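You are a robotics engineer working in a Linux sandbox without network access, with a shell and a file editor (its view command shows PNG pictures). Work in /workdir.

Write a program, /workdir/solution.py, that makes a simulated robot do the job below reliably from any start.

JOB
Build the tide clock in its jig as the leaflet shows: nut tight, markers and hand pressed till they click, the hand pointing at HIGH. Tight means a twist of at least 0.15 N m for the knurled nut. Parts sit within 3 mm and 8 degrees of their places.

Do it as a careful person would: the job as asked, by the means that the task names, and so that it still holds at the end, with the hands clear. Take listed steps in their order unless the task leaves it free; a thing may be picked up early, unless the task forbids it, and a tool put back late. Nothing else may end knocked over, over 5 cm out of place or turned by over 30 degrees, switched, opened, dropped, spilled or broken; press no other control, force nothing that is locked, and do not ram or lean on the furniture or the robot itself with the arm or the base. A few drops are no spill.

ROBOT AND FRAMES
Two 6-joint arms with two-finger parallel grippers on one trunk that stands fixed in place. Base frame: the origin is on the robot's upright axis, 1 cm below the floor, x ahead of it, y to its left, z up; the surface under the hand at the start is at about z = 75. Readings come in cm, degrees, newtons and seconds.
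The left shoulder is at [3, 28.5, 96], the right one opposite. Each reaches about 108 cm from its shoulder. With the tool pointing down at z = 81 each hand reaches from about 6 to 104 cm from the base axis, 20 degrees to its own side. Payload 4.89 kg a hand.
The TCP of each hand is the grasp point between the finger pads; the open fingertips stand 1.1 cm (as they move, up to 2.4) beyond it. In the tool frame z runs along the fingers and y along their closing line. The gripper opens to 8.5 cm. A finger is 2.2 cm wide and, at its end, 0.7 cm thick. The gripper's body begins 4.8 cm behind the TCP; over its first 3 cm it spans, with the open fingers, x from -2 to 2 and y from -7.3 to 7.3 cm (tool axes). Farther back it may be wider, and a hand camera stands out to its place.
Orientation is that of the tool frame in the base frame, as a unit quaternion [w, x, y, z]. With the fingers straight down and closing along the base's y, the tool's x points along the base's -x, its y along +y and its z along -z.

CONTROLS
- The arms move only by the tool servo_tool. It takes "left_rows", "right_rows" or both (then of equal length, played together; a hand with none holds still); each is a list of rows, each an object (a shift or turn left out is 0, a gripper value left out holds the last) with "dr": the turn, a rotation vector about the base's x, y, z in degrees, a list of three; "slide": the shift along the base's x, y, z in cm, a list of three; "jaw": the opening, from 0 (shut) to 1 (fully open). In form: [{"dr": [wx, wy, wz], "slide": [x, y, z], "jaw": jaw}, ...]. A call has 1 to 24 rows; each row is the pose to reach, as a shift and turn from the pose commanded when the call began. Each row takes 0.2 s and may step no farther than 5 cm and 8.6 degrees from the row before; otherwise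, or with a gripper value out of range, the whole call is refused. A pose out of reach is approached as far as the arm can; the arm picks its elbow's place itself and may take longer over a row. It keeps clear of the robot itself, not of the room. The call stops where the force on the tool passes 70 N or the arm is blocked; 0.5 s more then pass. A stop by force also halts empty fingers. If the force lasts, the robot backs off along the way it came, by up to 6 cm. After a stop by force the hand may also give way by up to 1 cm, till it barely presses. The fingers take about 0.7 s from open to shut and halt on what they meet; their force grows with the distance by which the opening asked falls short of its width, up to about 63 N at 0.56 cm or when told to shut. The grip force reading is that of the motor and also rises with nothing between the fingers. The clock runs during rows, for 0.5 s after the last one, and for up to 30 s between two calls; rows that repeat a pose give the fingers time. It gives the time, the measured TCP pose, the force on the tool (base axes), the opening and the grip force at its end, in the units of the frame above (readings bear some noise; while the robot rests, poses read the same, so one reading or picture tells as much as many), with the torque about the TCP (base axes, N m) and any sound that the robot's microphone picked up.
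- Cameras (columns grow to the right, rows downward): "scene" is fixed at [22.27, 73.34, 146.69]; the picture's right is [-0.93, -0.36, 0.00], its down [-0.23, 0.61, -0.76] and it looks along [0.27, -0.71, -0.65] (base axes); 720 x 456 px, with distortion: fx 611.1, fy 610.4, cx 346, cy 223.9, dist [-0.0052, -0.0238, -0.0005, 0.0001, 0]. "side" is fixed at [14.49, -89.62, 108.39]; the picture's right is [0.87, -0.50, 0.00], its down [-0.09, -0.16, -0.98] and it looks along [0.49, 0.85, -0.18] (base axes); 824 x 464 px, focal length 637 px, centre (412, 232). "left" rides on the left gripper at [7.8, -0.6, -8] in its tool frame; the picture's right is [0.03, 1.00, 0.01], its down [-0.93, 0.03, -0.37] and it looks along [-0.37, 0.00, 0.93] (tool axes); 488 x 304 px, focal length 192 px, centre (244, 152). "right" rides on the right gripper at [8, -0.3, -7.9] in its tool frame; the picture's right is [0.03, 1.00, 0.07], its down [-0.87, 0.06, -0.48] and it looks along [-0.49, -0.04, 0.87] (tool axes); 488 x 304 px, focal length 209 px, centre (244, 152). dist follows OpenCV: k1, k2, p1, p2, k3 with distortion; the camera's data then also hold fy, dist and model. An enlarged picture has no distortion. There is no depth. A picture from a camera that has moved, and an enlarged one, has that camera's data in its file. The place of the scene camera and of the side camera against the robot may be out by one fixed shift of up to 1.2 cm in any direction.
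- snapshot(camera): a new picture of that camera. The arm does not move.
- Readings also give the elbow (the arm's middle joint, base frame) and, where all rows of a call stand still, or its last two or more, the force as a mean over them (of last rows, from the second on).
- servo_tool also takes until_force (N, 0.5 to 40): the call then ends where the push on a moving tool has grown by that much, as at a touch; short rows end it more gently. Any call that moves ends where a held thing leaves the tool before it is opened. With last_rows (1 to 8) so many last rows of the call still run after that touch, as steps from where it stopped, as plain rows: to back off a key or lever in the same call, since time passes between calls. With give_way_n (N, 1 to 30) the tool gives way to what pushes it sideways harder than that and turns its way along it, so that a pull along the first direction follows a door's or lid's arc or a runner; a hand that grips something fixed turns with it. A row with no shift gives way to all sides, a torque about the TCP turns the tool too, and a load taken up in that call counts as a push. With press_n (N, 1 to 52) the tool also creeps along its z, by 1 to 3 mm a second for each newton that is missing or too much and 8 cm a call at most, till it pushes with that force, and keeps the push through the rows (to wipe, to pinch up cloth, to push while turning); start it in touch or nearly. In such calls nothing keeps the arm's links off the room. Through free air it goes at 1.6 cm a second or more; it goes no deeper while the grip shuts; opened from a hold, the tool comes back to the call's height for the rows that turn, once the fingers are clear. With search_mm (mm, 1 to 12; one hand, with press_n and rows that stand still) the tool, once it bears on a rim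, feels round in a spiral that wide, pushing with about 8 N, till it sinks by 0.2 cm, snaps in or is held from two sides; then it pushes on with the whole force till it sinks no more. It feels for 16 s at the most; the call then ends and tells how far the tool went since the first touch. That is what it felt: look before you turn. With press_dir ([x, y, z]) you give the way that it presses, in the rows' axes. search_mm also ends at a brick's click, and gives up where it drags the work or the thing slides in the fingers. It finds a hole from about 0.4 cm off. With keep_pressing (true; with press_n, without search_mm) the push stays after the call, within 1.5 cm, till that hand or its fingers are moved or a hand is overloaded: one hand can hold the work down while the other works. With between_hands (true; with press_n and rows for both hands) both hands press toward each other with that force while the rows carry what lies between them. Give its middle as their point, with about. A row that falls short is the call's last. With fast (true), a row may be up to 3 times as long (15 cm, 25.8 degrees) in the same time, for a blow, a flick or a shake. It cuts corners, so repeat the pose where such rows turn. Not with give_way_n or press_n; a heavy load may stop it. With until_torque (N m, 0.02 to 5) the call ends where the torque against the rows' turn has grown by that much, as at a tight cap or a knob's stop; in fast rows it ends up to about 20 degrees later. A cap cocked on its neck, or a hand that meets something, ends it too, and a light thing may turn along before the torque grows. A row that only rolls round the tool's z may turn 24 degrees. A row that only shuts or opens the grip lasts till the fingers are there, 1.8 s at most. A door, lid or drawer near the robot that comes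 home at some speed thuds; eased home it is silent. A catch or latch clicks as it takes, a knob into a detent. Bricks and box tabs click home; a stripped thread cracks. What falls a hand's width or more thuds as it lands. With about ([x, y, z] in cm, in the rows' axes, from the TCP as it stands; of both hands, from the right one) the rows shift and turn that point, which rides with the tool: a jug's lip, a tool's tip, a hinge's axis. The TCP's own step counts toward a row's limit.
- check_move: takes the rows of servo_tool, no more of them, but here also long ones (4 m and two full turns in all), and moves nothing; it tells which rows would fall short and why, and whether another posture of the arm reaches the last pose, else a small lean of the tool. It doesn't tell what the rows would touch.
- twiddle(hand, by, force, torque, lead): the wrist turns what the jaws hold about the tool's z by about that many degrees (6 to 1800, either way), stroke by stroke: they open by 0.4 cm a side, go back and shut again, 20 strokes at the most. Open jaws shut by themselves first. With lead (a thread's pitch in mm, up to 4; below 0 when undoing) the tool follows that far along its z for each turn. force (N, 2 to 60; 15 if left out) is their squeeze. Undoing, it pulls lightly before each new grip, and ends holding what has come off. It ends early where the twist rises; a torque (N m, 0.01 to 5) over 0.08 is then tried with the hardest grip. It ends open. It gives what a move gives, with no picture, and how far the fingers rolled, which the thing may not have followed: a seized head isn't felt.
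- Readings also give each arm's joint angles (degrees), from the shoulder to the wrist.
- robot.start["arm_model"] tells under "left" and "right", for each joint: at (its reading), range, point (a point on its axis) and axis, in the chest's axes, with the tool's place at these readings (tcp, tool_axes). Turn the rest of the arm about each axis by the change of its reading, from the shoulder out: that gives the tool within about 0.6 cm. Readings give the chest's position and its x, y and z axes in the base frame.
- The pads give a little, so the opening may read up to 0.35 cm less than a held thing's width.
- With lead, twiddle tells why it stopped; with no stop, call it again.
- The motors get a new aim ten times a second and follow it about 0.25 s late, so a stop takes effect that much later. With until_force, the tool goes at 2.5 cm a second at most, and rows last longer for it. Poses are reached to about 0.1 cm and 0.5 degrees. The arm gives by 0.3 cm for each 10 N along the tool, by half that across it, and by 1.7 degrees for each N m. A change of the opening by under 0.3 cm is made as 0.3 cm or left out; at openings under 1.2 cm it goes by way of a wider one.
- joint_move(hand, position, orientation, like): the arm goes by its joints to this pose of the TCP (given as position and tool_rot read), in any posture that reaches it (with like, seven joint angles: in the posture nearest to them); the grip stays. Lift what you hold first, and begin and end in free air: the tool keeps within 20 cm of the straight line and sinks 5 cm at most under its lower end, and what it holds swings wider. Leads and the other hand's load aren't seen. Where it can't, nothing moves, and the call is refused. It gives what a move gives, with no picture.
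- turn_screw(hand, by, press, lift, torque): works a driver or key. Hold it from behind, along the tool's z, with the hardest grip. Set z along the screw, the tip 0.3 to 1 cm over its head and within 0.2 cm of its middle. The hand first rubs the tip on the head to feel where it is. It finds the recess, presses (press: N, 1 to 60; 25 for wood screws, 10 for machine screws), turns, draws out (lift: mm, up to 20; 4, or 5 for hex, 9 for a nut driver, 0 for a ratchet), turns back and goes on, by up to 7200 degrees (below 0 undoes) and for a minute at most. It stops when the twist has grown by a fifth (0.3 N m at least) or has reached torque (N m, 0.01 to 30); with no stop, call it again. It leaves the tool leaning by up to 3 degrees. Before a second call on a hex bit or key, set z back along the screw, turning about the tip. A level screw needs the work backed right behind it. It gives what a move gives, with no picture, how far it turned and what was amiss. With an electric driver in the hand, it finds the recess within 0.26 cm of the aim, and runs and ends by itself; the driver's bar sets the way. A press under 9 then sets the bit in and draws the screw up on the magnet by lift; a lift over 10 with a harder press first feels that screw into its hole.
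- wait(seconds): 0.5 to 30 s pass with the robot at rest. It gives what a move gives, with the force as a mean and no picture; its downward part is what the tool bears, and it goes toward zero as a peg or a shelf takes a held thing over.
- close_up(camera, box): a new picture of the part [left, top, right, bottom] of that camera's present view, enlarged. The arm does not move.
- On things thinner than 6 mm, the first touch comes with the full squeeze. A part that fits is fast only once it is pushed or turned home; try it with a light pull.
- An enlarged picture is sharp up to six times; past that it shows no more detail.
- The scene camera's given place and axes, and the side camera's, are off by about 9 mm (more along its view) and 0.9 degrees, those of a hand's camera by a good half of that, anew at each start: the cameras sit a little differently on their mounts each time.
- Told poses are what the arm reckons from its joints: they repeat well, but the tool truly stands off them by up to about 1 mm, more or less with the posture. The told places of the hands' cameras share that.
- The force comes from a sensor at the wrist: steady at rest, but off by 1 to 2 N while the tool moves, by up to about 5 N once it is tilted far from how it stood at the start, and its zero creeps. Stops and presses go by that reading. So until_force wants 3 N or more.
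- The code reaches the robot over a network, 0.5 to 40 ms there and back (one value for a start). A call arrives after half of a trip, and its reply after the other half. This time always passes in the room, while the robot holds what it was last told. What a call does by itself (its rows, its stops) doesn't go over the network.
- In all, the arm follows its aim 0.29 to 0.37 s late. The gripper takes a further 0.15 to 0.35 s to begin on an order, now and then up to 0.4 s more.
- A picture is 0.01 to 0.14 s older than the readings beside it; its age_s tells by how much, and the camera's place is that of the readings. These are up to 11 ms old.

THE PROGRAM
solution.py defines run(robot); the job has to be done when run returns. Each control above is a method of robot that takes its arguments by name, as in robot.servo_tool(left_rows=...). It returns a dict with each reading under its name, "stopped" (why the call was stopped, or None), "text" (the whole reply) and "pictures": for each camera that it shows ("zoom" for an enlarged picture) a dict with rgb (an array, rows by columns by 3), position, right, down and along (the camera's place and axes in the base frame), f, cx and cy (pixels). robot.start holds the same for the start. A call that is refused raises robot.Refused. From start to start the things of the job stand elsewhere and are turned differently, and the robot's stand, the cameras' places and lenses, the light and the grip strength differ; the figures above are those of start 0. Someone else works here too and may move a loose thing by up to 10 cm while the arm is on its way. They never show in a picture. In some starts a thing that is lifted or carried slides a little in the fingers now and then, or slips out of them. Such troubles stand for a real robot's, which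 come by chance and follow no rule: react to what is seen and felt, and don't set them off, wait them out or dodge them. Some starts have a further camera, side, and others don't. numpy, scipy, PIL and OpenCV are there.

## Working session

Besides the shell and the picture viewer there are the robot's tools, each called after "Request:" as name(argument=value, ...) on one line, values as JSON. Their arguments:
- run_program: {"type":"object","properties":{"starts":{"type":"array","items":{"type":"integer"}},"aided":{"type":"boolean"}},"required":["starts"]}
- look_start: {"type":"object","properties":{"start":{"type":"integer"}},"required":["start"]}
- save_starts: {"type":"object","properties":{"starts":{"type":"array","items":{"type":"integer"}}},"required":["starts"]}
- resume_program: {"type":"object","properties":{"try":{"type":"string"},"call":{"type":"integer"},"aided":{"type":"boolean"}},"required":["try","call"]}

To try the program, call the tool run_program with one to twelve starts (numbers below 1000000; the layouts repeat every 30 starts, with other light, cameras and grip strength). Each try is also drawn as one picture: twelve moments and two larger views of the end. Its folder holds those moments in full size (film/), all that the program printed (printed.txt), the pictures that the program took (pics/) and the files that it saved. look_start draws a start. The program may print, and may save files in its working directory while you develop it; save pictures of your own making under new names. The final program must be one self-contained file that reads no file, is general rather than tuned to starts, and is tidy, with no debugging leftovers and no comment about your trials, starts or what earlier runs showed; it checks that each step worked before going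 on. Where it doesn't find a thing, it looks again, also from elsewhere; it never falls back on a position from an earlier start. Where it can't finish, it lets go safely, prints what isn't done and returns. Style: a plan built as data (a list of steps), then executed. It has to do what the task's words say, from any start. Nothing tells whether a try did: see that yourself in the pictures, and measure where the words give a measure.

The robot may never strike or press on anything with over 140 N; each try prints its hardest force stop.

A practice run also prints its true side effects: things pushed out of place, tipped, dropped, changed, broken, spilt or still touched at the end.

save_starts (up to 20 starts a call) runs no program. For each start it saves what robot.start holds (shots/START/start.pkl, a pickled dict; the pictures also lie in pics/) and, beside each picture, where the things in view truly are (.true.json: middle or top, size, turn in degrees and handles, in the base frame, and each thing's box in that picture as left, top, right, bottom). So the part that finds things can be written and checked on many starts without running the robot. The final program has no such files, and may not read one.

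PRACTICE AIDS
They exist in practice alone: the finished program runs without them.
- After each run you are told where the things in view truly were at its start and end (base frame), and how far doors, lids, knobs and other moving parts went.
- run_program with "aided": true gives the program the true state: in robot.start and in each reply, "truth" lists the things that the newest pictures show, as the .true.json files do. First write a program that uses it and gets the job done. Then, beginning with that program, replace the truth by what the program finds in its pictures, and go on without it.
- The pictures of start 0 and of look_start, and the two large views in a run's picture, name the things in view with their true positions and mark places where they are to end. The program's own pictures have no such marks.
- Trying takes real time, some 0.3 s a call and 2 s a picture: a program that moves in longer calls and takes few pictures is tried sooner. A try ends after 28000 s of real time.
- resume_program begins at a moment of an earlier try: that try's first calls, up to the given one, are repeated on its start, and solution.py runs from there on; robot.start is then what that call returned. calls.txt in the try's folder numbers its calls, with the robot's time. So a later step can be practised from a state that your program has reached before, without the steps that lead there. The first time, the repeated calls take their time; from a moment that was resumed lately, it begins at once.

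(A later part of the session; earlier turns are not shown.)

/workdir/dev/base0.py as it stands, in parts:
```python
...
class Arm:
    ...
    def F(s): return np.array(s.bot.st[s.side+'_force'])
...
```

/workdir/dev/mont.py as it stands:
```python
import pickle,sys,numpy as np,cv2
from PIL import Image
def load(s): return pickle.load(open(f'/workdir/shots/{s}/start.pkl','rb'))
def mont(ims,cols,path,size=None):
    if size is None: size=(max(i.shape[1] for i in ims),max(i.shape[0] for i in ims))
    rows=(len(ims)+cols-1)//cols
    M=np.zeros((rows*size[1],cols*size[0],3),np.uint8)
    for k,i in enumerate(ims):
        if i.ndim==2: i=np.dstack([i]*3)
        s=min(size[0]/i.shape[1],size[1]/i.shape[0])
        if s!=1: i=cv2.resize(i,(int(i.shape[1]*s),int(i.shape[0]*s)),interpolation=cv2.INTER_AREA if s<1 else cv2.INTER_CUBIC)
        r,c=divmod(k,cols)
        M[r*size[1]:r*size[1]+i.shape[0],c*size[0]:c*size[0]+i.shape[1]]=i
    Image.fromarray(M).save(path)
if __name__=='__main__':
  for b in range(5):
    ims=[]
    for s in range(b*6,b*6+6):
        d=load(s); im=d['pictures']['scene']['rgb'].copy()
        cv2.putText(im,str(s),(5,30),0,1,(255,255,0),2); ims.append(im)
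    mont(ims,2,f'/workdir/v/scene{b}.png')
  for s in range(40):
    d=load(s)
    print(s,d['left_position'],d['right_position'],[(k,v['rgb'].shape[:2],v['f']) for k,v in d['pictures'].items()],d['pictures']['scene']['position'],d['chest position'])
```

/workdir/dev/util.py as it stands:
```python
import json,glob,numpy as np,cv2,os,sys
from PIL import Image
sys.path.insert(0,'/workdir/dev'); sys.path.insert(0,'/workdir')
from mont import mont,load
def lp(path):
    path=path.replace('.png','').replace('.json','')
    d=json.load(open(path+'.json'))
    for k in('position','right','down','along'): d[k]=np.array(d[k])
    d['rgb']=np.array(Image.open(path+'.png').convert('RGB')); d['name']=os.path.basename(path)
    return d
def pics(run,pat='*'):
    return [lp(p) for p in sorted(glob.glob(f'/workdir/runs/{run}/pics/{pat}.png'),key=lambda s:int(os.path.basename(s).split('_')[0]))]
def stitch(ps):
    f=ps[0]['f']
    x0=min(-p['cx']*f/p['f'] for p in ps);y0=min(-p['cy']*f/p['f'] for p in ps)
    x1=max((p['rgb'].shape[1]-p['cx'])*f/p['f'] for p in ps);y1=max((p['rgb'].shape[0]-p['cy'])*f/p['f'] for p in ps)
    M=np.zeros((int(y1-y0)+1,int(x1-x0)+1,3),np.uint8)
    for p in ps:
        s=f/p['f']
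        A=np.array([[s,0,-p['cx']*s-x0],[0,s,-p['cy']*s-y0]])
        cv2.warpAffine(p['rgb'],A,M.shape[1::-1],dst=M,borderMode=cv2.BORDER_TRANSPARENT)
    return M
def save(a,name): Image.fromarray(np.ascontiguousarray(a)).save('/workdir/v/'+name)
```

View /workdir/v/m.png

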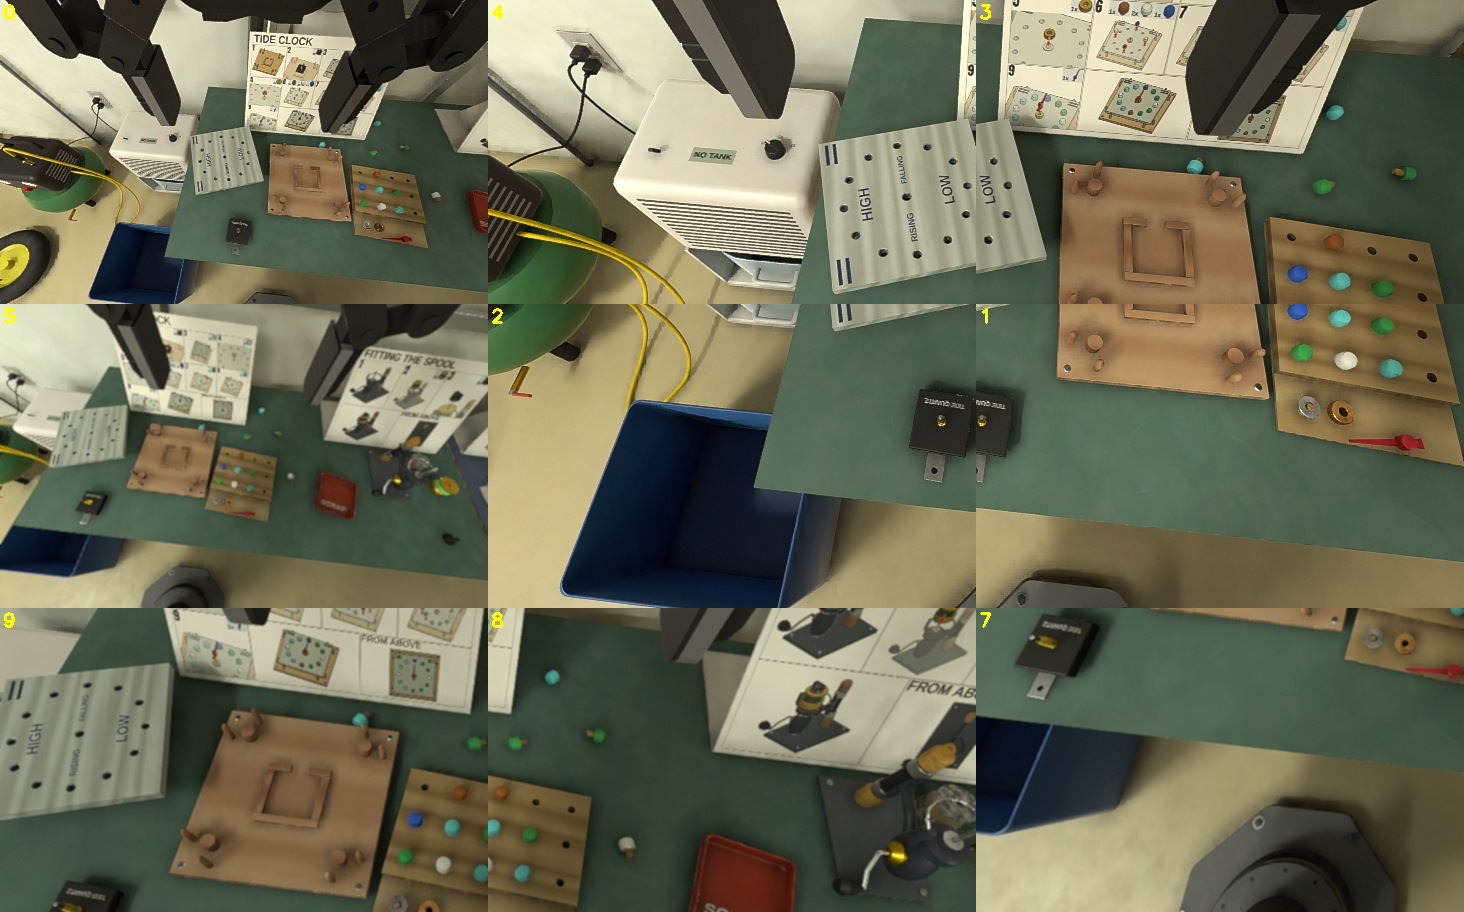

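```bash
cd /workdir; cat > src/10_geom.py <<'E'
# ---------------------------------------------------------------- geometry

X, Y, Z = np.eye(3)
DOWN = np.diag([-1.0, 1.0, -1.0])


def unit(v):
    v = np.asarray(v, float)
    return v / np.maximum(np.linalg.norm(v, axis=-1, keepdims=True), 1e-12)


def turn(vector):
    """The rotation matrix of a rotation vector in degrees."""
    return cv2.Rodrigues(np.radians(np.asarray(vector, float)))[0]


def turn_between(a, b):
    """The rotation vector, in degrees, that takes orientation a to b."""
    return Rotation.from_matrix(b @ a.T).as_rotvec(degrees=True)


def swing(a, b):
    """The least rotation that takes direction a to direction b."""
    axis = np.cross(a, b)
    if norm(axis) < 1e-9:
        axis = np.cross(a, [0.6, 0.8, 0.01])
    return turn(unit(axis) * angle_between(a, b))


def angle_between(a, b):
    return np.degrees(np.arctan2(norm(np.cross(a, b)), np.dot(a, b)))


def heading(v):
    return np.degrees(np.arctan2(v[1], v[0]))


def wrap(angle):
    return (angle + 180.0) % 360.0 - 180.0


def tool(yaw=0.0, pitch=0.0):
    """Fingers down; a positive pitch raises the camera's side of the hand."""
    return turn(Z * yaw) @ turn(Y * pitch) @ DOWN


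def ring(radius, z=0.0, n=36, centre=(0.0, 0.0)):
    a = np.arange(n) * 2 * np.pi / n
    return np.c_[centre[0] + radius * np.cos(a), centre[1] + radius * np.sin(a), np.full(n, z)]


def lathe(*profile):
    return np.vstack([ring(r, z, 48) for r, z in profile])


def box(xs, ys, zs):
    return np.array(list(itertools.product(xs, ys, zs)), float)


class Pose:
    """Place, orientation and size factor of a thing."""

    def __init__(self, p, R=None, s=1.0):
        self.p = np.array(p, float)
        self.R = np.eye(3) if R is None else np.array(R, float)
        self.s = float(s)

    def world(self, local):
        return self.p + self.s * np.asarray(local, float) @ self.R.T

    def local(self, world):
        return (np.asarray(world, float) - self.p) @ self.R / self.s

    def nudged(self, d):
        """Shifted by d[:3], turned by d[3:6] and grown by the share d[6]."""
        return Pose(self.p + d[:3], turn(d[3:6]) @ self.R, self.s * (1 + d[6]))

    def shifted(self, d):
        return Pose(self.p + d, self.R, self.s)

    def carrying(self, held):
        """The pose of a thing that has the pose `held` in this frame."""
        return Pose(self.p + self.R @ held.p, self.R @ held.R, held.s)

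    def holding(self, thing):
        """The pose of a thing in this frame."""
        return Pose(self.R.T @ (thing.p - self.p), self.R.T @ thing.R, thing.s)

    def holder(self, held):
        """The frame in which this pose reads as `held`."""
        R = self.R @ held.R.T
        return Pose(self.p - R @ held.p, R)

    @property
    def axis(self):
        return self.R[:, 2]

    @property
    def yaw(self):
        return heading(self.R[:, 0])

    @property
    def tilt(self):
        return angle_between(self.axis, Z)


E
cat > src/20_view.py <<'E'
# ---------------------------------------------------------------- pictures


class View:
    """A picture with its camera; `mount` corrects the camera's told place and axes."""

    def __init__(self, picture, mount=None):
        self.rgb = np.asarray(picture["rgb"], np.float32)
        self.told = Pose(picture["position"], Rotation.from_matrix(
            np.array([picture["right"], picture["down"], picture["along"]]).T).as_matrix())
        self.f = float(picture["f"])
        self.centre = np.array([picture["cx"], picture["cy"]], float) - 0.5
        self.size = np.array(self.rgb.shape[1::-1])
        self.mount = np.zeros(6) if mount is None else mount
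        self.hidden = np.zeros(self.rgb.shape[:2], np.uint8)
        self.smooth = cv2.GaussianBlur(self.rgb, (0, 0), 0.8)

    @property
    def camera(self):
        return self.told.carrying(Pose(self.mount[:3], turn(self.mount[3:])))

    def project(self, points):
        c = self.camera.local(points)
        return self.centre + self.f * c[..., :2] / np.maximum(c[..., 2:], 0.5)

    def rays(self, uv):
        d = (np.asarray(uv, float) - self.centre) / self.f
        return unit(np.concatenate([d, np.ones_like(d[..., :1])], -1) @ self.camera.R.T)

    def on_plane(self, uv, point, normal=Z):
        eye, rays = self.camera.p, self.rays(uv)
        return eye + rays * (np.dot(point - eye, normal) / (rays @ normal))[..., None]

    def pixels_per_cm(self, point):
        return self.f / max(self.camera.local(point)[2], 1.0)

    def hide(self, points, margin=2):
        """Marks what the convex body with these corners covers."""
        hull = cv2.convexHull(np.clip(self.project(points), -2e4, 2e4).round().astype(np.int32))
        cv2.fillConvexPoly(self.hidden, hull, 1)
        cv2.polylines(self.hidden, [hull], True, 1, 2 * margin + 1)

    def shows(self, uv):
        inside = ((uv > 1) & (uv < self.size - 2)).all(-1)
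        ij = np.clip(np.nan_to_num(uv), 0, self.size - 1).round().astype(int)
        return inside & (self.hidden[ij[..., 1], ij[..., 0]] == 0)

    def sample(self, uv, image=None):
        image = self.smooth if image is None else image
        grid = np.asarray(uv, np.float32).reshape(-1, uv.shape[-2], 2)
        out = cv2.remap(image, grid, None, cv2.INTER_LINEAR, borderMode=cv2.BORDER_REPLICATE)
        return out.reshape(uv.shape[:-1] + image.shape[2:])

    def flat(self, frame, xs, ys):
        """The picture laid onto the x-y plane of a frame (rows along x), and where it is valid."""
        grid = np.stack(np.broadcast_arrays(xs[:, None], ys[None, :], 0.0), -1)
        uv = self.project(frame.world(grid))
        return self.sample(uv), self.shows(uv)

    def edges(self, uv, normals, reach, image=None):
        """The distance along each normal to the strongest colour edge, and its strength.

        With a one-channel image, only a fall of its value along the normal counts.
        """
        steps = np.arange(-reach - 2, reach + 2.1, 0.5)
        line = uv[:, None] + steps[None, :, None] * normals[:, None]
        along = (normals[:, ::-1] * [1, -1])[:, None]
        values = sum(self.sample(line + k * along, image) for k in (-1.5, 0, 1.5)) / 3
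        fall = values[:, :-4] - values[:, 4:]
        if fall.ndim == 3:
            grey = fall.mean(-1, keepdims=True)
            fall = np.sqrt(grey[..., 0] ** 2 + 3 * ((fall - grey) ** 2).sum(-1))
        steps = steps[2:-2]
        best = (fall * np.exp(-0.4 * (steps / reach) ** 2))[:, 1:-1].argmax(1) + 1
        rows = np.arange(len(uv))
        before, peak, after = (fall[rows, best + k] for k in (-1, 0, 1))
        shift = np.clip(0.25 * (after - before) / np.maximum(2 * peak - before - after, 1e-6), -0.5, 0.5)
        offset = steps[best] + shift
        found = self.shows(uv + offset[:, None] * normals) & (np.abs(offset) <= reach)
        return offset, np.maximum(peak, 0) * found


def path_edge(view, pose, corners, spacing=5.0, closed=True):
    """Points along a line of a thing, with the picture's normals.

    For a loop that runs anticlockwise as the camera sees it, they point outward.
    """
    a = np.asarray(corners, float)
    b = np.roll(a, -1, 0)
    if not closed:
        a, b = a[:-1], b[:-1]
    run = view.project(pose.world(b)) - view.project(pose.world(a))
    length = np.r_[0, np.cumsum(norm(run, axis=1))]
    count = int(np.clip(length[-1] / spacing, 12 if closed else 3, 240))
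    at = (np.arange(count) + 0.5) * length[-1] / count
    k = np.clip(np.searchsorted(length, at) - 1, 0, len(a) - 1)
    share = ((at - length[k]) / np.maximum(length[k + 1] - length[k], 1e-9))[:, None]
    return a[k] + share * (b[k] - a[k]), unit(run[k][:, ::-1] * [-1, 1])


def hull_of(view, pose, body):
    """The corners of a convex body that make up its outline in the picture."""
    uv = view.project(pose.world(body)).astype(np.float32)
    return body[cv2.convexHull(uv, clockwise=True, returnPoints=False)[:, 0]]


def depth_in(view, pose, body, uv):
    """How many pixels inside the outline of a convex body these pixels lie."""
    a = view.project(pose.world(hull_of(view, pose, body)))
    normals = unit((np.roll(a, -1, 0) - a)[:, ::-1] * [-1, 1])
    return ((a * normals).sum(1) - uv @ normals.T).min(-1)


def silhouette(view, pose, bodies, spacing=4.0):
    """The outer outline of several convex bodies, as a list of edges."""
    edges = []
    for body in bodies:
        local, normals = path_edge(view, pose, hull_of(view, pose, body), spacing)
        uv = view.project(pose.world(local))
        keep = np.ones(len(uv), bool)
        for other in bodies:
            if other is not body:
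                keep &= depth_in(view, pose, other, uv) < -1.5
        edges.append((local[keep], normals[keep]))
    return edges


def settle(residual, spread, start=None, rounds=4):
    """Robust least squares; `spread` is each unknown's prior deviation (0: fixed)."""
    spread = np.asarray(spread, float)
    free = np.flatnonzero(spread)
    x = np.zeros(len(spread)) if start is None else start.copy()
    for _ in range(rounds):
        r = residual(x)
        J = np.stack([(residual(x + 1e-4 * np.eye(len(x))[i]) - r) * 1e4 for i in free], 1)
        w = 1 / (1 + r ** 2) ** 1.5
        prior = 1 / spread[free] ** 2
        x[free] -= np.linalg.solve(J.T @ (J * w[:, None]) + np.diag(prior), J.T @ (w * r) + prior * x[free])
    return x


def fit(views, pose, outline, spread, reaches=(8, 4, 2, 2), feature=None, least=4.0):
    """Draws a thing's outline onto the edges in the pictures.

    `spread` bounds the seven changes of Pose.nudged. Returns the pose and the
    share of the visible outline that lies on an edge.
    """
    images = [feature(v) if feature else None for v in views]
    x, share = np.zeros(7), 0.0
    for reach in reaches:
        now, matches, total = pose.nudged(x), [], 0
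        for view, image in zip(views, images):
            local, normals = (np.vstack(part) for part in zip(*outline(view, now)))
            uv = view.project(now.world(local))
            seen = view.shows(uv)
            if not seen.any():
                continue
            local, normals, uv = local[seen], normals[seen], uv[seen]
            offset, strength = view.edges(uv, normals, reach, image)
            ok = strength > least
            total += len(ok)
            matches.append((view, local[ok], normals[ok], (uv + offset[:, None] * normals)[ok]))
        if sum(len(m[1]) for m in matches) < 8:
            return now, 0.0

        def misses(d, matches=matches):
            moved = pose.nudged(d)
            return np.concatenate([((v.project(moved.world(local)) - to) * n).sum(1) for v, local, n, to in matches])

        tolerance = max(1.0, reach / 2)
        x = settle(lambda d: misses(d) / tolerance, spread, x, 3)
        share = (np.abs(misses(x)) < 1.2).sum() / total
    return pose.nudged(x), share


E
cat > dev/imp.py <<'E'
import itertools,cv2,numpy as np
from numpy.linalg import norm
from scipy.spatial.transform import Rotation
from scipy import ndimage
np.set_printoptions(precision=3,suppress=True,linewidth=170)
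for _f in ('10_geom','20_view'): exec(open(f'/workdir/src/{_f}.py').read())
E
mv dev/imp.py dev/core.py
cat > dev/g1.py <<'E'
from util import *
from core import *
import pickle
ps=pics('004_start0','*zoom')
mL=np.zeros(6);mR=np.zeros(6)
V=[View(p,mL if (i<27 or i>=53) else mR) for i,p in enumerate(ps)]
grey=lambda v:-v.smooth.mean(-1)
def holefit(v,c,r):
    o=lambda v,p:[path_edge(v,p,ring(r),2)]
    return fit([v],Pose(c),o,[1,1,0,0,0,0,.3],(5,3,2,2),grey)
def blobs(v,z,r):
    g=v.smooth.mean(-1); k=int(v.pixels_per_cm(v.on_plane(v.size/2,Z*z))*1.6)|1
    bg=cv2.morphologyEx(g,cv2.MORPH_CLOSE,cv2.getStructuringElement(cv2.MORPH_ELLIPSE,(k,k)))
    n,l,st,c=cv2.connectedComponentsWithStats((g<.62*bg).astype(np.uint8))
    P=v.on_plane(c[1:],Z*z);A=st[1:,4]/np.array([v.pixels_per_cm(p) for p in P])**2
    return P[(A>.15)&(A<.9)&(st[1:,4]>.6*st[1:,2]*st[1:,3])]
def ba(views,P0,m,r=.4):
    obs=[]
    for v in views:
        B=blobs(v,P0[0,2],r);o=[]
        for i,p in enumerate(P0):
            d=norm(B-p,axis=1)
            if d.min()<1.3:
                q,sh=holefit(v,B[d.argmin()],r)
                if sh>.8: o.append((i,*v.project(q.p),q.s*r*v.pixels_per_cm(q.p)))
        obs.append(np.array(o))
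    def res(x):
        m[:]=x[:6];P=P0+x[6:].reshape(-1,3)
        return np.concatenate([(v.project(P[o[:,0].astype(int)])-o[:,1:3]).ravel() for v,o in zip(views,obs)])
    sp=np.r_[[1]*6,np.full(P0.size,3.)]
    x=settle(lambda x:res(x)/20,sp*20);x=settle(lambda x:res(x)/1.5,sp,x,8);res(x)
    P=P0+x[6:].reshape(-1,3)
    print('mount',m)
    for v,o in zip(views,obs):
        Q=P[o[:,0].astype(int)];e=v.project(Q)-o[:,1:3];k=v.pixels_per_cm(P.mean(0))
        print(len(o),'mean mm',np.median(e,0)/k*10,'sd mm',e.std(0)/k*10,'r',np.round([a/v.pixels_per_cm(q) for a,q in zip(o[:,3],Q)],3)[[0,1,2,-1]])
    return P
if __name__=='__main__':
    D=Pose([58.3,31.4,80.3],turn(Z*76))
    P=ba(V[:8],D.world(np.vstack([ring(6.3,0,12),[0,0,0]])),mL)
    print(P[-1],P[:,2],norm(P[:12]-P[-1],axis=1),[round(heading(p-P[-1]),1) for p in P[:12]])
    K=np.array([[65.05,-10.65,76.5],[59.97,-14.07,76.5],[59.23,-18.23,76.5],[62.85,-23.2,76.5]])
    P=ba(V[27:35],K,mR);print(P)
    pickle.dump((mL,mR),open('/workdir/dev/m004.pkl','wb'))
E
cd dev; python3 g1.py
```

```text
mount [ 0.128  0.027  0.2    0.229 -0.39   0.285]
12 mean mm [0.038 0.338] sd mm [0.14  0.084] r [0.452 0.439 0.447 0.444]
13 mean mm [-0.08  -0.032] sd mm [0.108 0.049] r [0.453 0.442 0.469 0.448]
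13 mean mm [-0.027 -0.016] sd mm [0.087 0.081] r [0.454 0.45  0.448 0.442]
13 mean mm [ 0.243 -0.058] sd mm [0.111 0.051] r [0.441 0.442 0.439 0.461]
13 mean mm [-0.012 -0.002] sd mm [0.059 0.035] r [0.432 0.438 0.449 0.461]
13 mean mm [ 0.14  -0.245] sd mm [0.111 0.074] r [0.456 0.438 0.445 0.446]
13 mean mm [-0.386  0.196] sd mm [0.131 0.136] r [0.44  0.436 0.456 0.457]
13 mean mm [ 0.035 -0.165] sd mm [0.135 0.13 ] r [0.47  0.432 0.422 0.455]
[58.265 31.431 80.25 ] [80.259 80.23  80.239 80.238 80.261 80.261 80.257 80.254 80.254 80.254 80.265 80.286 80.25 ] [6.982 6.987 6.993 6.983 6.978 6.978 6.968 6.972 6.986 6.988 6.979 6.977] [np.float64(76.6), np.float64(106.5), np.float64(136.5), np.float64(166.5), np.float64(-163.7), np.float64(-133.6), np.float64(-103.5), np.float64(-73.5), np.float64(-43.6), np.float64(-13.6), np.float64(16.5), np.float64(46.6)]
mount [-0.131  0.642  0.271 -0.174 -0.015 -0.049]
4 mean mm [ 0.083 -0.165] sd mm [0.031 0.059] r [0.456 0.446 0.449 0.454]
4 mean mm [-0.251 -0.001] sd mm [0.019 0.07 ] r [0.458 0.452 0.452 0.451]
4 mean mm [0.174 0.171] sd mm [0.051 0.05 ] r [0.458 0.452 0.45  0.454]
4 mean mm [ 0.222 -0.167] sd mm [0.041 0.132] r [0.452 0.449 0.454 0.46 ]
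4 mean mm [-0.056  0.035] sd mm [0.039 0.064] r [0.452 0.458 0.46  0.451]
4 mean mm [-0.091 -0.063] sd mm [0.018 0.019] r [0.454 0.454 0.446 0.458]
4 mean mm [0.017 0.26 ] sd mm [0.026 0.067] r [0.458 0.453 0.449 0.451]
4 mean mm [-0.136 -0.032] sd mm [0.049 0.015] r [0.458 0.453 0.451 0.452]
[[ 65.074 -10.615  76.603]
 [ 59.954 -14.02   76.581]
 [ 59.208 -18.203  76.581]
 [ 62.836 -23.164  76.584]]
```

```bash
cd /workdir/dev; cat > g2.py <<'E'
from util import *
from core import *
import pickle
mL,mR=pickle.load(open('/workdir/dev/m004.pkl','rb'))
ps=pics('004_start0','*zoom')
V=[View(p,mL if (i<27 or i>=53) else mR) for i,p in enumerate(ps)]
S=.9695
def top(views,F,xr,yr,res,grid=1,gain=1.3):
    xs=np.arange(xr[1],xr[0],-res);ys=np.arange(yr[1],yr[0],-res)
    M=np.zeros((len(xs),len(ys),3),np.float32)
    for v in views:
        im,ok=v.flat(F,xs,ys);M[ok]=im[ok]
    M=np.clip(M*gain,0,255).astype(np.uint8)
    for x in np.arange(np.ceil(xr[0]/grid)*grid,xr[1],grid):
        r=int(round((xr[1]-x)/res))
        cv2.putText(M,f'{x:g}',(0,r+4),0,.35,(255,255,0),1)
        for y in np.arange(np.ceil(yr[0]/grid)*grid,yr[1],grid):
            c=int(round((yr[1]-y)/res));M[max(r-1,0):r+1,max(c-1,0):c+1]=(0,255,255)
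            cv2.putText(M,f'{y:g}',(c-6,10),0,.35,(255,255,0),1)
    return M
if __name__=='__main__':
    a=top(V[8:12],Pose([60,8,76.15],turn(Z*0),S),(-12,12),(-12,12),.033)
    b=top(V[27:30][::-1],Pose([61,-16.5,76.58],turn(Z*-10.1),S),(-12,12),(-12,12),.033)
    c=top(V[24:25],Pose([39.65,18.1,76.55],turn(Z*103),S),(-4,6),(-5,5),.0138)
    d=top([V[41]],Pose([52,-4.5,75.2],turn(Z*0),S),(-7,3),(-5,5),.0138)
    mont([a,b,c,d],2,'/workdir/v/m.png')
E
python3 g2.py
```

```text
(no output)
```

View /workdir/v/m.png

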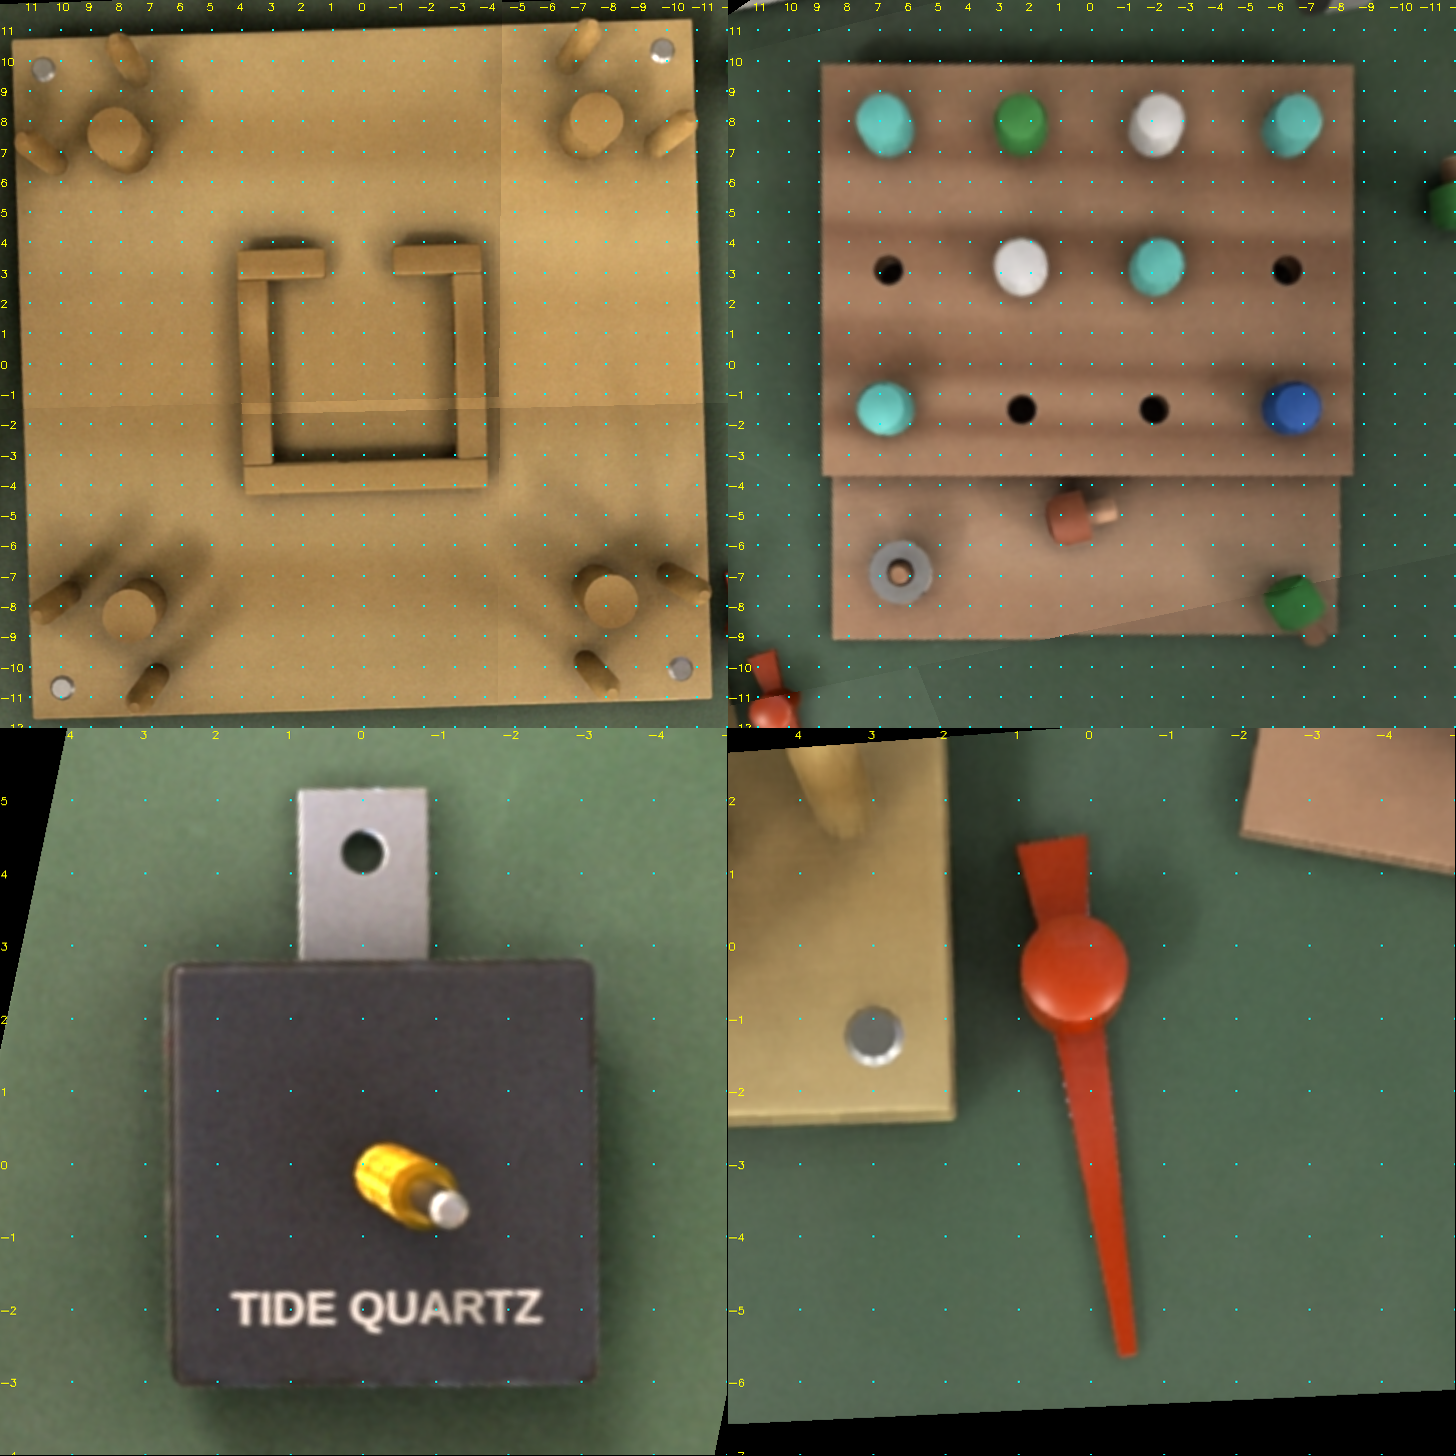

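```bash
cd /workdir/dev; cat >> util.py <<'E'
def draw(v,items,up=1,crop=None,gain=1.):
    "items: list of (pose, edges)"
    im=np.clip(v.rgb*gain,0,255).astype(np.uint8)
    im=cv2.resize(im,None,fx=up,fy=up,interpolation=cv2.INTER_CUBIC)
    for pose,edges in items:
        for loc,n in edges:
            if len(loc)==0: continue
            for u in (v.project(pose.world(loc))+.5)*up-.5:
                i,j=int(round(u[1])),int(round(u[0]))
                if 0<=i<im.shape[0] and 0<=j<im.shape[1]: im[i,j]=(255,0,255)
    if crop is not None:
        c=(v.project(np.array(crop[0]))*up).astype(int);h=int(crop[1]*v.pixels_per_cm(np.array(crop[0]))*up/2)
        im=cv2.getRectSubPix(im,(2*h,2*h),(float(c[0]),float(c[1])))
    return np.ascontiguousarray(im[::-1,::-1])
E
cat > g3.py <<'E'
from g2 import *
def rect(x0,x1,y0,y1,z=0): return np.array([[x0,y0,z],[x1,y0,z],[x1,y1,z],[x0,y1,z]],float)
def sq(h,z=0): return rect(-h,h,-h,h,z)
def show(n,p,sh,F=None):
    print(n,(p.p if F is None else F.local(p.p)),'yaw %.2f tilt %.2f s/S %.4f share %.2f'%(p.yaw,p.tilt,p.s/S,sh))
JV=V[8:24]
J=Pose([59.85,7.85,76.15],turn(Z*1.7),S)
scr=lambda v,p:[path_edge(v,p,ring(.4,0,36,(a,b)),2) for a in(-10.2,10.2) for b in(-10.2,10.2)]
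J,sh=fit(JV,J,scr,[1,1,1,0,0,2,.05],(8,6,4,2,2));show('screws',J,sh)
for t in (1.0,1.2,1.4):
  q,sh=fit(JV,J,lambda v,p:silhouette(v,p,[box((-11.2,11.2),(-11.2,11.2),(-t,0))]),[1,1,1,0,0,2,.05]);show('board %g'%t,q,sh,J)
for nm,h in(('outer',3.9),('inner',3.0)):
  q,sh=fit(JV,J.shifted(Z*.45),lambda v,p:[path_edge(v,p,sq(h))],[1,1,1,0,0,2,.05],(4,3,2,2));show(nm,q,sh,J)
for a,b in((7.5,7.5),(-7.5,-7.5),(7.5,-7.5)):
  q,sh=fit(JV,Pose(J.world([a,b,1.8]),J.R,S),lambda v,p:[path_edge(v,p,ring(.8),2)],[1,1,1,0,0,0,.1],(8,6,4,3,2,2),least=2);show('post',q,sh,J)
PIN=lathe((.4,-2.7),(.4,-.6),(.15,0))
for a,b in((9.6,7),(-9.6,-7),(7,-9.6),(-7,9.6)):
  q,sh=fit(JV+V[41:44],Pose(J.world([a,b,2.8]),J.R,S),lambda v,p:silhouette(v,p,[PIN],2),[1,1,1,0,0,0,0],(8,6,4,3,2,2),least=2);show('pin',q,sh,J)
M=Pose([39.8,17.9,75.0],turn(Z*103),S)
for h in (1.6,1.7,1.8,1.9,2.0):
  q,sh=fit(V[24:27],M,lambda v,p:silhouette(v,p,[box((-2.8,2.8),(-2.8,2.8),(0,h))]),[1,1,1,0,0,5,.1],(10,6,4,3,2,2));show('mov %g'%h,q,sh)
  if h==1.8: M1=q
MB=[box((-2.8,2.8),(-2.8,2.8),(0,1.8)),box((2.8,5.2),(-.9,.9),(1.4,1.6)),lathe((.39,1.8),(.39,4.0)),lathe((.22,4),(.22,4.85))]
each=lambda v,p,B:sum((silhouette(v,p,[b],3) for b in B),[])
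ims=[draw(V[25],[(M1,each(V[25],M1,MB))],2,gain=1.3)]
JB=[PIN+[a,b,2.8] for a,b in((-9.6,-7),(-7,-9.6))]+[lathe((.8,0),(.8,1.8))+[-7.5,-7.5,0],box((-11.2,11.2),(-11.2,11.2),(-1.2,0))]
ims+=[draw(V[43],[(J,each(V[43],J,JB)+[path_edge(V[43],J,sq(3.9,.5)),path_edge(V[43],J,sq(3.0,.5))])],2,gain=1.5)]
mont(ims,1,'/workdir/v/m.png')
E
python3 g3.py
```

```text
screws [59.84   8.058 76.09 ] yaw 1.71 tilt 0.00 s/S 1.0033 share 0.89
board 1 [-0.009 -0.002 -0.087] yaw 1.75 tilt 0.00 s/S 1.0078 share 0.95
board 1.2 [-0.002 -0.007 -0.027] yaw 1.76 tilt 0.00 s/S 1.0055 share 0.94
board 1.4 [-0.004  0.003  0.031] yaw 1.76 tilt 0.00 s/S 1.0030 share 0.84
outer [-0.024 -0.01   0.583] yaw 1.72 tilt 0.00 s/S 1.0127 share 0.90
inner [-0.016 -0.012  0.586] yaw 1.77 tilt 0.00 s/S 1.0071 share 0.90
post [7.47  7.489 1.659] yaw 1.71 tilt 0.00 s/S 1.0496 share 0.95
post [-7.497 -7.502  1.635] yaw 1.71 tilt 0.00 s/S 1.0439 share 0.95
post [ 7.476 -7.488  1.662] yaw 1.71 tilt 0.00 s/S 1.0443 share 0.93
pin [9.879 7.096 2.983] yaw 1.71 tilt 0.00 s/S 1.0000 share 0.81
pin [-9.472 -6.748  2.796] yaw 1.71 tilt 0.00 s/S 1.0000 share 0.72
pin [ 7.082 -9.887  3.   ] yaw 1.71 tilt 0.00 s/S 1.0000 share 0.84
pin [-7.106  9.91   2.984] yaw 1.71 tilt 0.00 s/S 1.0000 share 0.74
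mov 1.6 [39.987 18.036 74.958] yaw 104.08 tilt 0.00 s/S 1.0375 share 0.79
mov 1.7 [39.972 18.049 74.959] yaw 103.83 tilt 0.00 s/S 1.0313 share 0.67
mov 1.8 [39.95  18.084 74.959] yaw 103.60 tilt 0.00 s/S 1.0255 share 0.65
mov 1.9 [39.927 18.116 74.955] yaw 103.51 tilt 0.00 s/S 1.0177 share 0.69
mov 2 [39.91  18.136 74.945] yaw 103.44 tilt 0.00 s/S 1.0103 share 0.68
```

View /workdir/v/m.png

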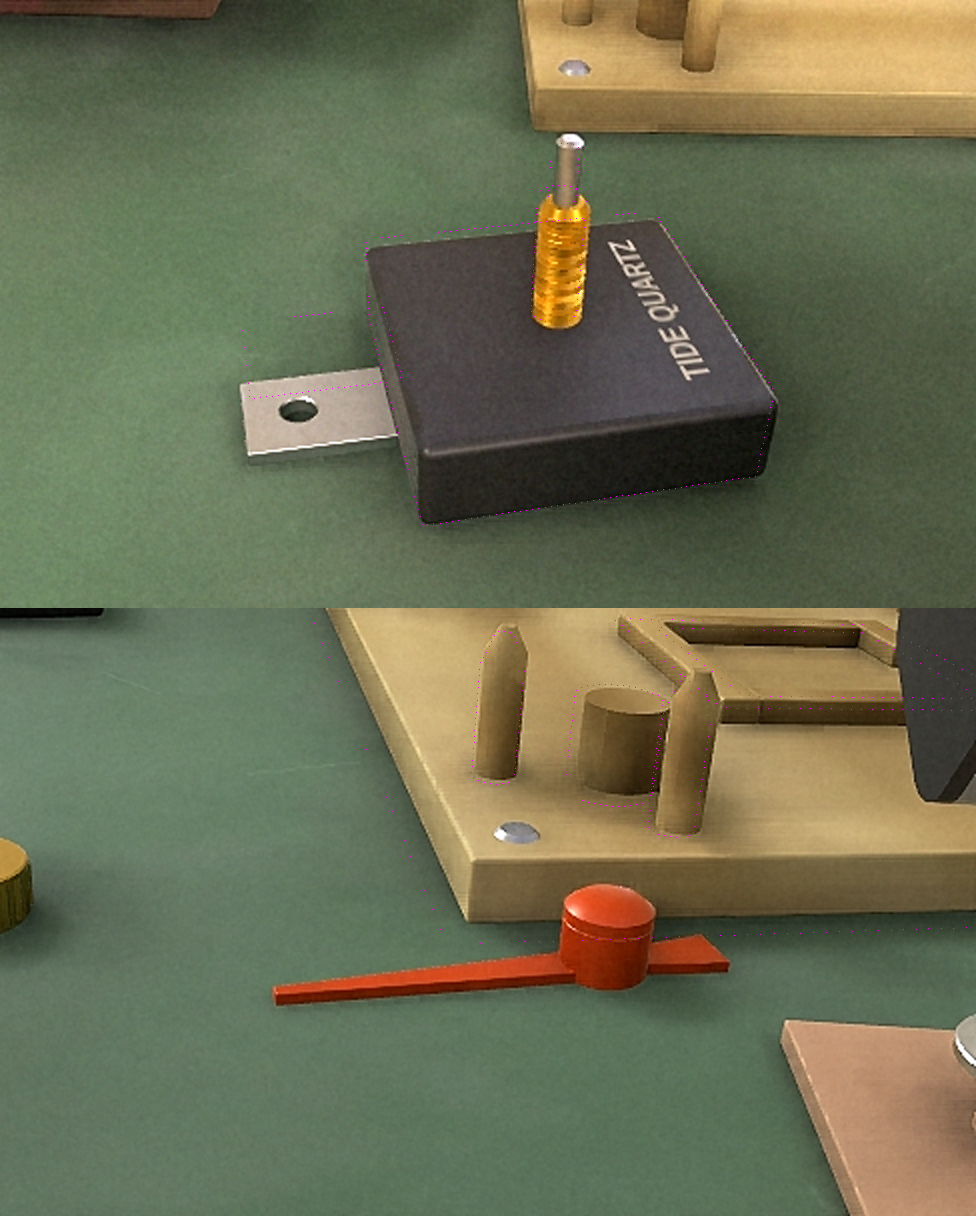

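```bash
cd /workdir/dev; cat > g4.py <<'E'
from g2 import *
S=1
def rect(x0,x1,y0,y1,z=0): return np.array([[x0,y0,z],[x1,y0,z],[x1,y1,z],[x0,y1,z]],float)
def sq(h,z=0): return rect(-h,h,-h,h,z)
def show(n,p,sh,F=None):
    print(n,(p.p if F is None else F.local(p.p)),'yaw %.2f tilt %.2f s %.4f share %.2f'%(p.yaw,p.tilt,p.s/S,sh))
D=Pose([58.265,31.431,80.25],turn(Z*76.5))
q,sh=fit(V[:8],D,lambda v,p:silhouette(v,p,[box((-8.85,8.85),(-8.85,8.85),(-1.16,0))]),[1,1,1,0,0,2,.1],(10,6,4,2,2));show('dial',q,sh);print('side',17.7*q.s)
def side(v,c,h=(-1,3),w=2,res=.01,grid=.5,gain=1.6):
    d=unit((np.array(c)-v.camera.p)*[1,1,0]); R=np.array([Z,np.cross(Z,d),-d]).T
    return top([v],Pose(c,R),h,(-w,w),res,grid,gain)
NUT=lathe((1.05,0),(1.05,.87))
N,sh=fit(V[38:41],Pose([41.9,-2,75]),lambda v,p:silhouette(v,p,[NUT]),[1,1,1,0,0,0,.1],(10,6,4,2,2));show('nut',N,sh)
q,sh=fit(V[38:41],N.shifted(Z*.87),lambda v,p:[path_edge(v,p,ring(.41),3)],[1,1,1,0,0,0,.1],(6,4,2,2));show('nut hole .41',q,sh)
W,sh=fit(V[35:38],Pose([55.5,-9.3,76.3]),lambda v,p:silhouette(v,p,[lathe((1,0),(1,.17))]),[1,1,1,0,0,0,.1],(10,6,4,2,2));show('washer',W,sh)
q,sh=fit(V[35:38],W.shifted(Z*.17),lambda v,p:[path_edge(v,p,ring(.43),3)],[1,1,1,0,0,0,.1],(3,2,2));show('washer hole .43',q,sh)
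HEAD=lathe((.82,0),(.82,.9),(.65,1.25),(.3,1.38))
K,sh=fit(V[50:53],Pose([60.7,-9.9,76.5]),lambda v,p:silhouette(v,p,[HEAD]),[1,1,1,0,0,0,.1],(10,6,4,2,2));show('marker',K,sh)
STEM=lathe((.39,0),(.39,-.8),(.3,-.9))
K2,sh=fit(V[47:50],Pose([64.5,-29.6,75.8],swing(Z,-Y)),lambda v,p:silhouette(v,p,[HEAD,STEM]),[1,1,1,20,20,20,.1],(20,10,6,4,2,2));show('marker',K2,sh)
K2,sh=fit(V[47:50],Pose([64.7,-29.4,75.8],swing(Z,-X)),lambda v,p:silhouette(v,p,[HEAD,STEM]),[1,1,1,20,20,20,.1],(20,10,6,4,2,2));show('marker',K2,sh)
HUB=lathe((.68,0),(.68,1.1),(.4,1.28),(0,1.35))
H,sh=fit(V[41:44],Pose([51.5,-4.3,75.]),lambda v,p:silhouette(v,p,[HUB]),[1,1,1,0,0,0,.1],(10,6,4,2,2));show('hub',H,sh)
a=K2.axis
ims=[side(V[25],[39.98,18.04,74.96],(-.5,5.5),3,.015,1,1.2),side(V[39],N.p),side(V[37],W.p,(-2,2)),side(V[51],K.p),top([V[47]],Pose(K2.p,np.array([a,np.cross(Z,a),Z]).T),(-2,2),(-2,2),.01,.5,1.5),side(V[43],H.p),
 draw(V[47],[(K2,silhouette(V[47],K2,[HEAD,STEM],2))],2,(K2.p,3.2),1.4),draw(V[43],[(H,silhouette(V[43],H,[HUB],2))],4,(H.p,3),1.4)]
mont(ims,4,'/workdir/v/m.png',(400,400))
R=Pose([61,-16.5,76.58],turn(Z*-10.1));R=R.shifted(R.R@[3.02,.07,0])
q,sh=fit(V[27:35],R,lambda v,p:[path_edge(v,p,rect(-6.6,6.6,-8.55,8.55))],[1,1,1,0,0,2,.1],(3,2,2));show('rack',q,sh)
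print(q.local(np.array([[65.074,-10.615,76.603],[59.954,-14.02,76.581],[59.208,-18.203,76.581],[62.836,-23.164,76.584],W.p]))*q.s)
q2,sh=fit(V[27:35],q.shifted(-Z*1.2),lambda v,p:[path_edge(v,p,[[-7,8.55,0],[-12.5,8.55,0],[-12.5,-8.55,0],[-7,-8.55,0]],closed=False)],[1,1,1,0,0,0,0],(6,3,2,2));show('tray',q2,sh,q)
E
python3 g4.py
```

```text
dial [58.284 31.424 80.315] yaw 76.46 tilt 0.00 s 1.0284 share 0.96
side 18.202020763382393
nut [41.92  -2.082 75.015] yaw 0.00 tilt 0.00 s 0.9923 share 0.65
nut hole .41 [41.905 -2.089 75.857] yaw 0.00 tilt 0.00 s 1.0215 share 0.83
washer [55.448 -9.302 76.365] yaw 0.00 tilt 0.00 s 0.9992 share 0.80
washer hole .43 [55.469 -9.307 76.529] yaw 0.00 tilt 0.00 s 1.0347 share 0.78
marker [60.675 -9.86  76.542] yaw 0.00 tilt 0.00 s 0.9837 share 0.61
marker [ 64.353 -29.517  75.863] yaw -12.61 tilt 64.57 s 1.0847 share 0.16
marker [ 64.758 -29.357  75.837] yaw 100.31 tilt 91.69 s 0.9977 share 0.74
hub [51.5   -4.231 74.993] yaw 0.00 tilt 0.00 s 0.9814 share 0.93
rack [ 63.963 -16.888  76.567] yaw -10.12 tilt 0.00 s 0.9957 share 0.97
[[-0.008  6.371  0.036]
 [-4.451  2.12   0.014]
 [-4.45  -2.129  0.014]
 [-0.007 -6.376  0.017]
 [-9.715  5.973 -0.202]]
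tray [ 0.35  -0.007 -1.236] yaw -10.12 tilt 0.00 s 0.9957 share 0.95
```

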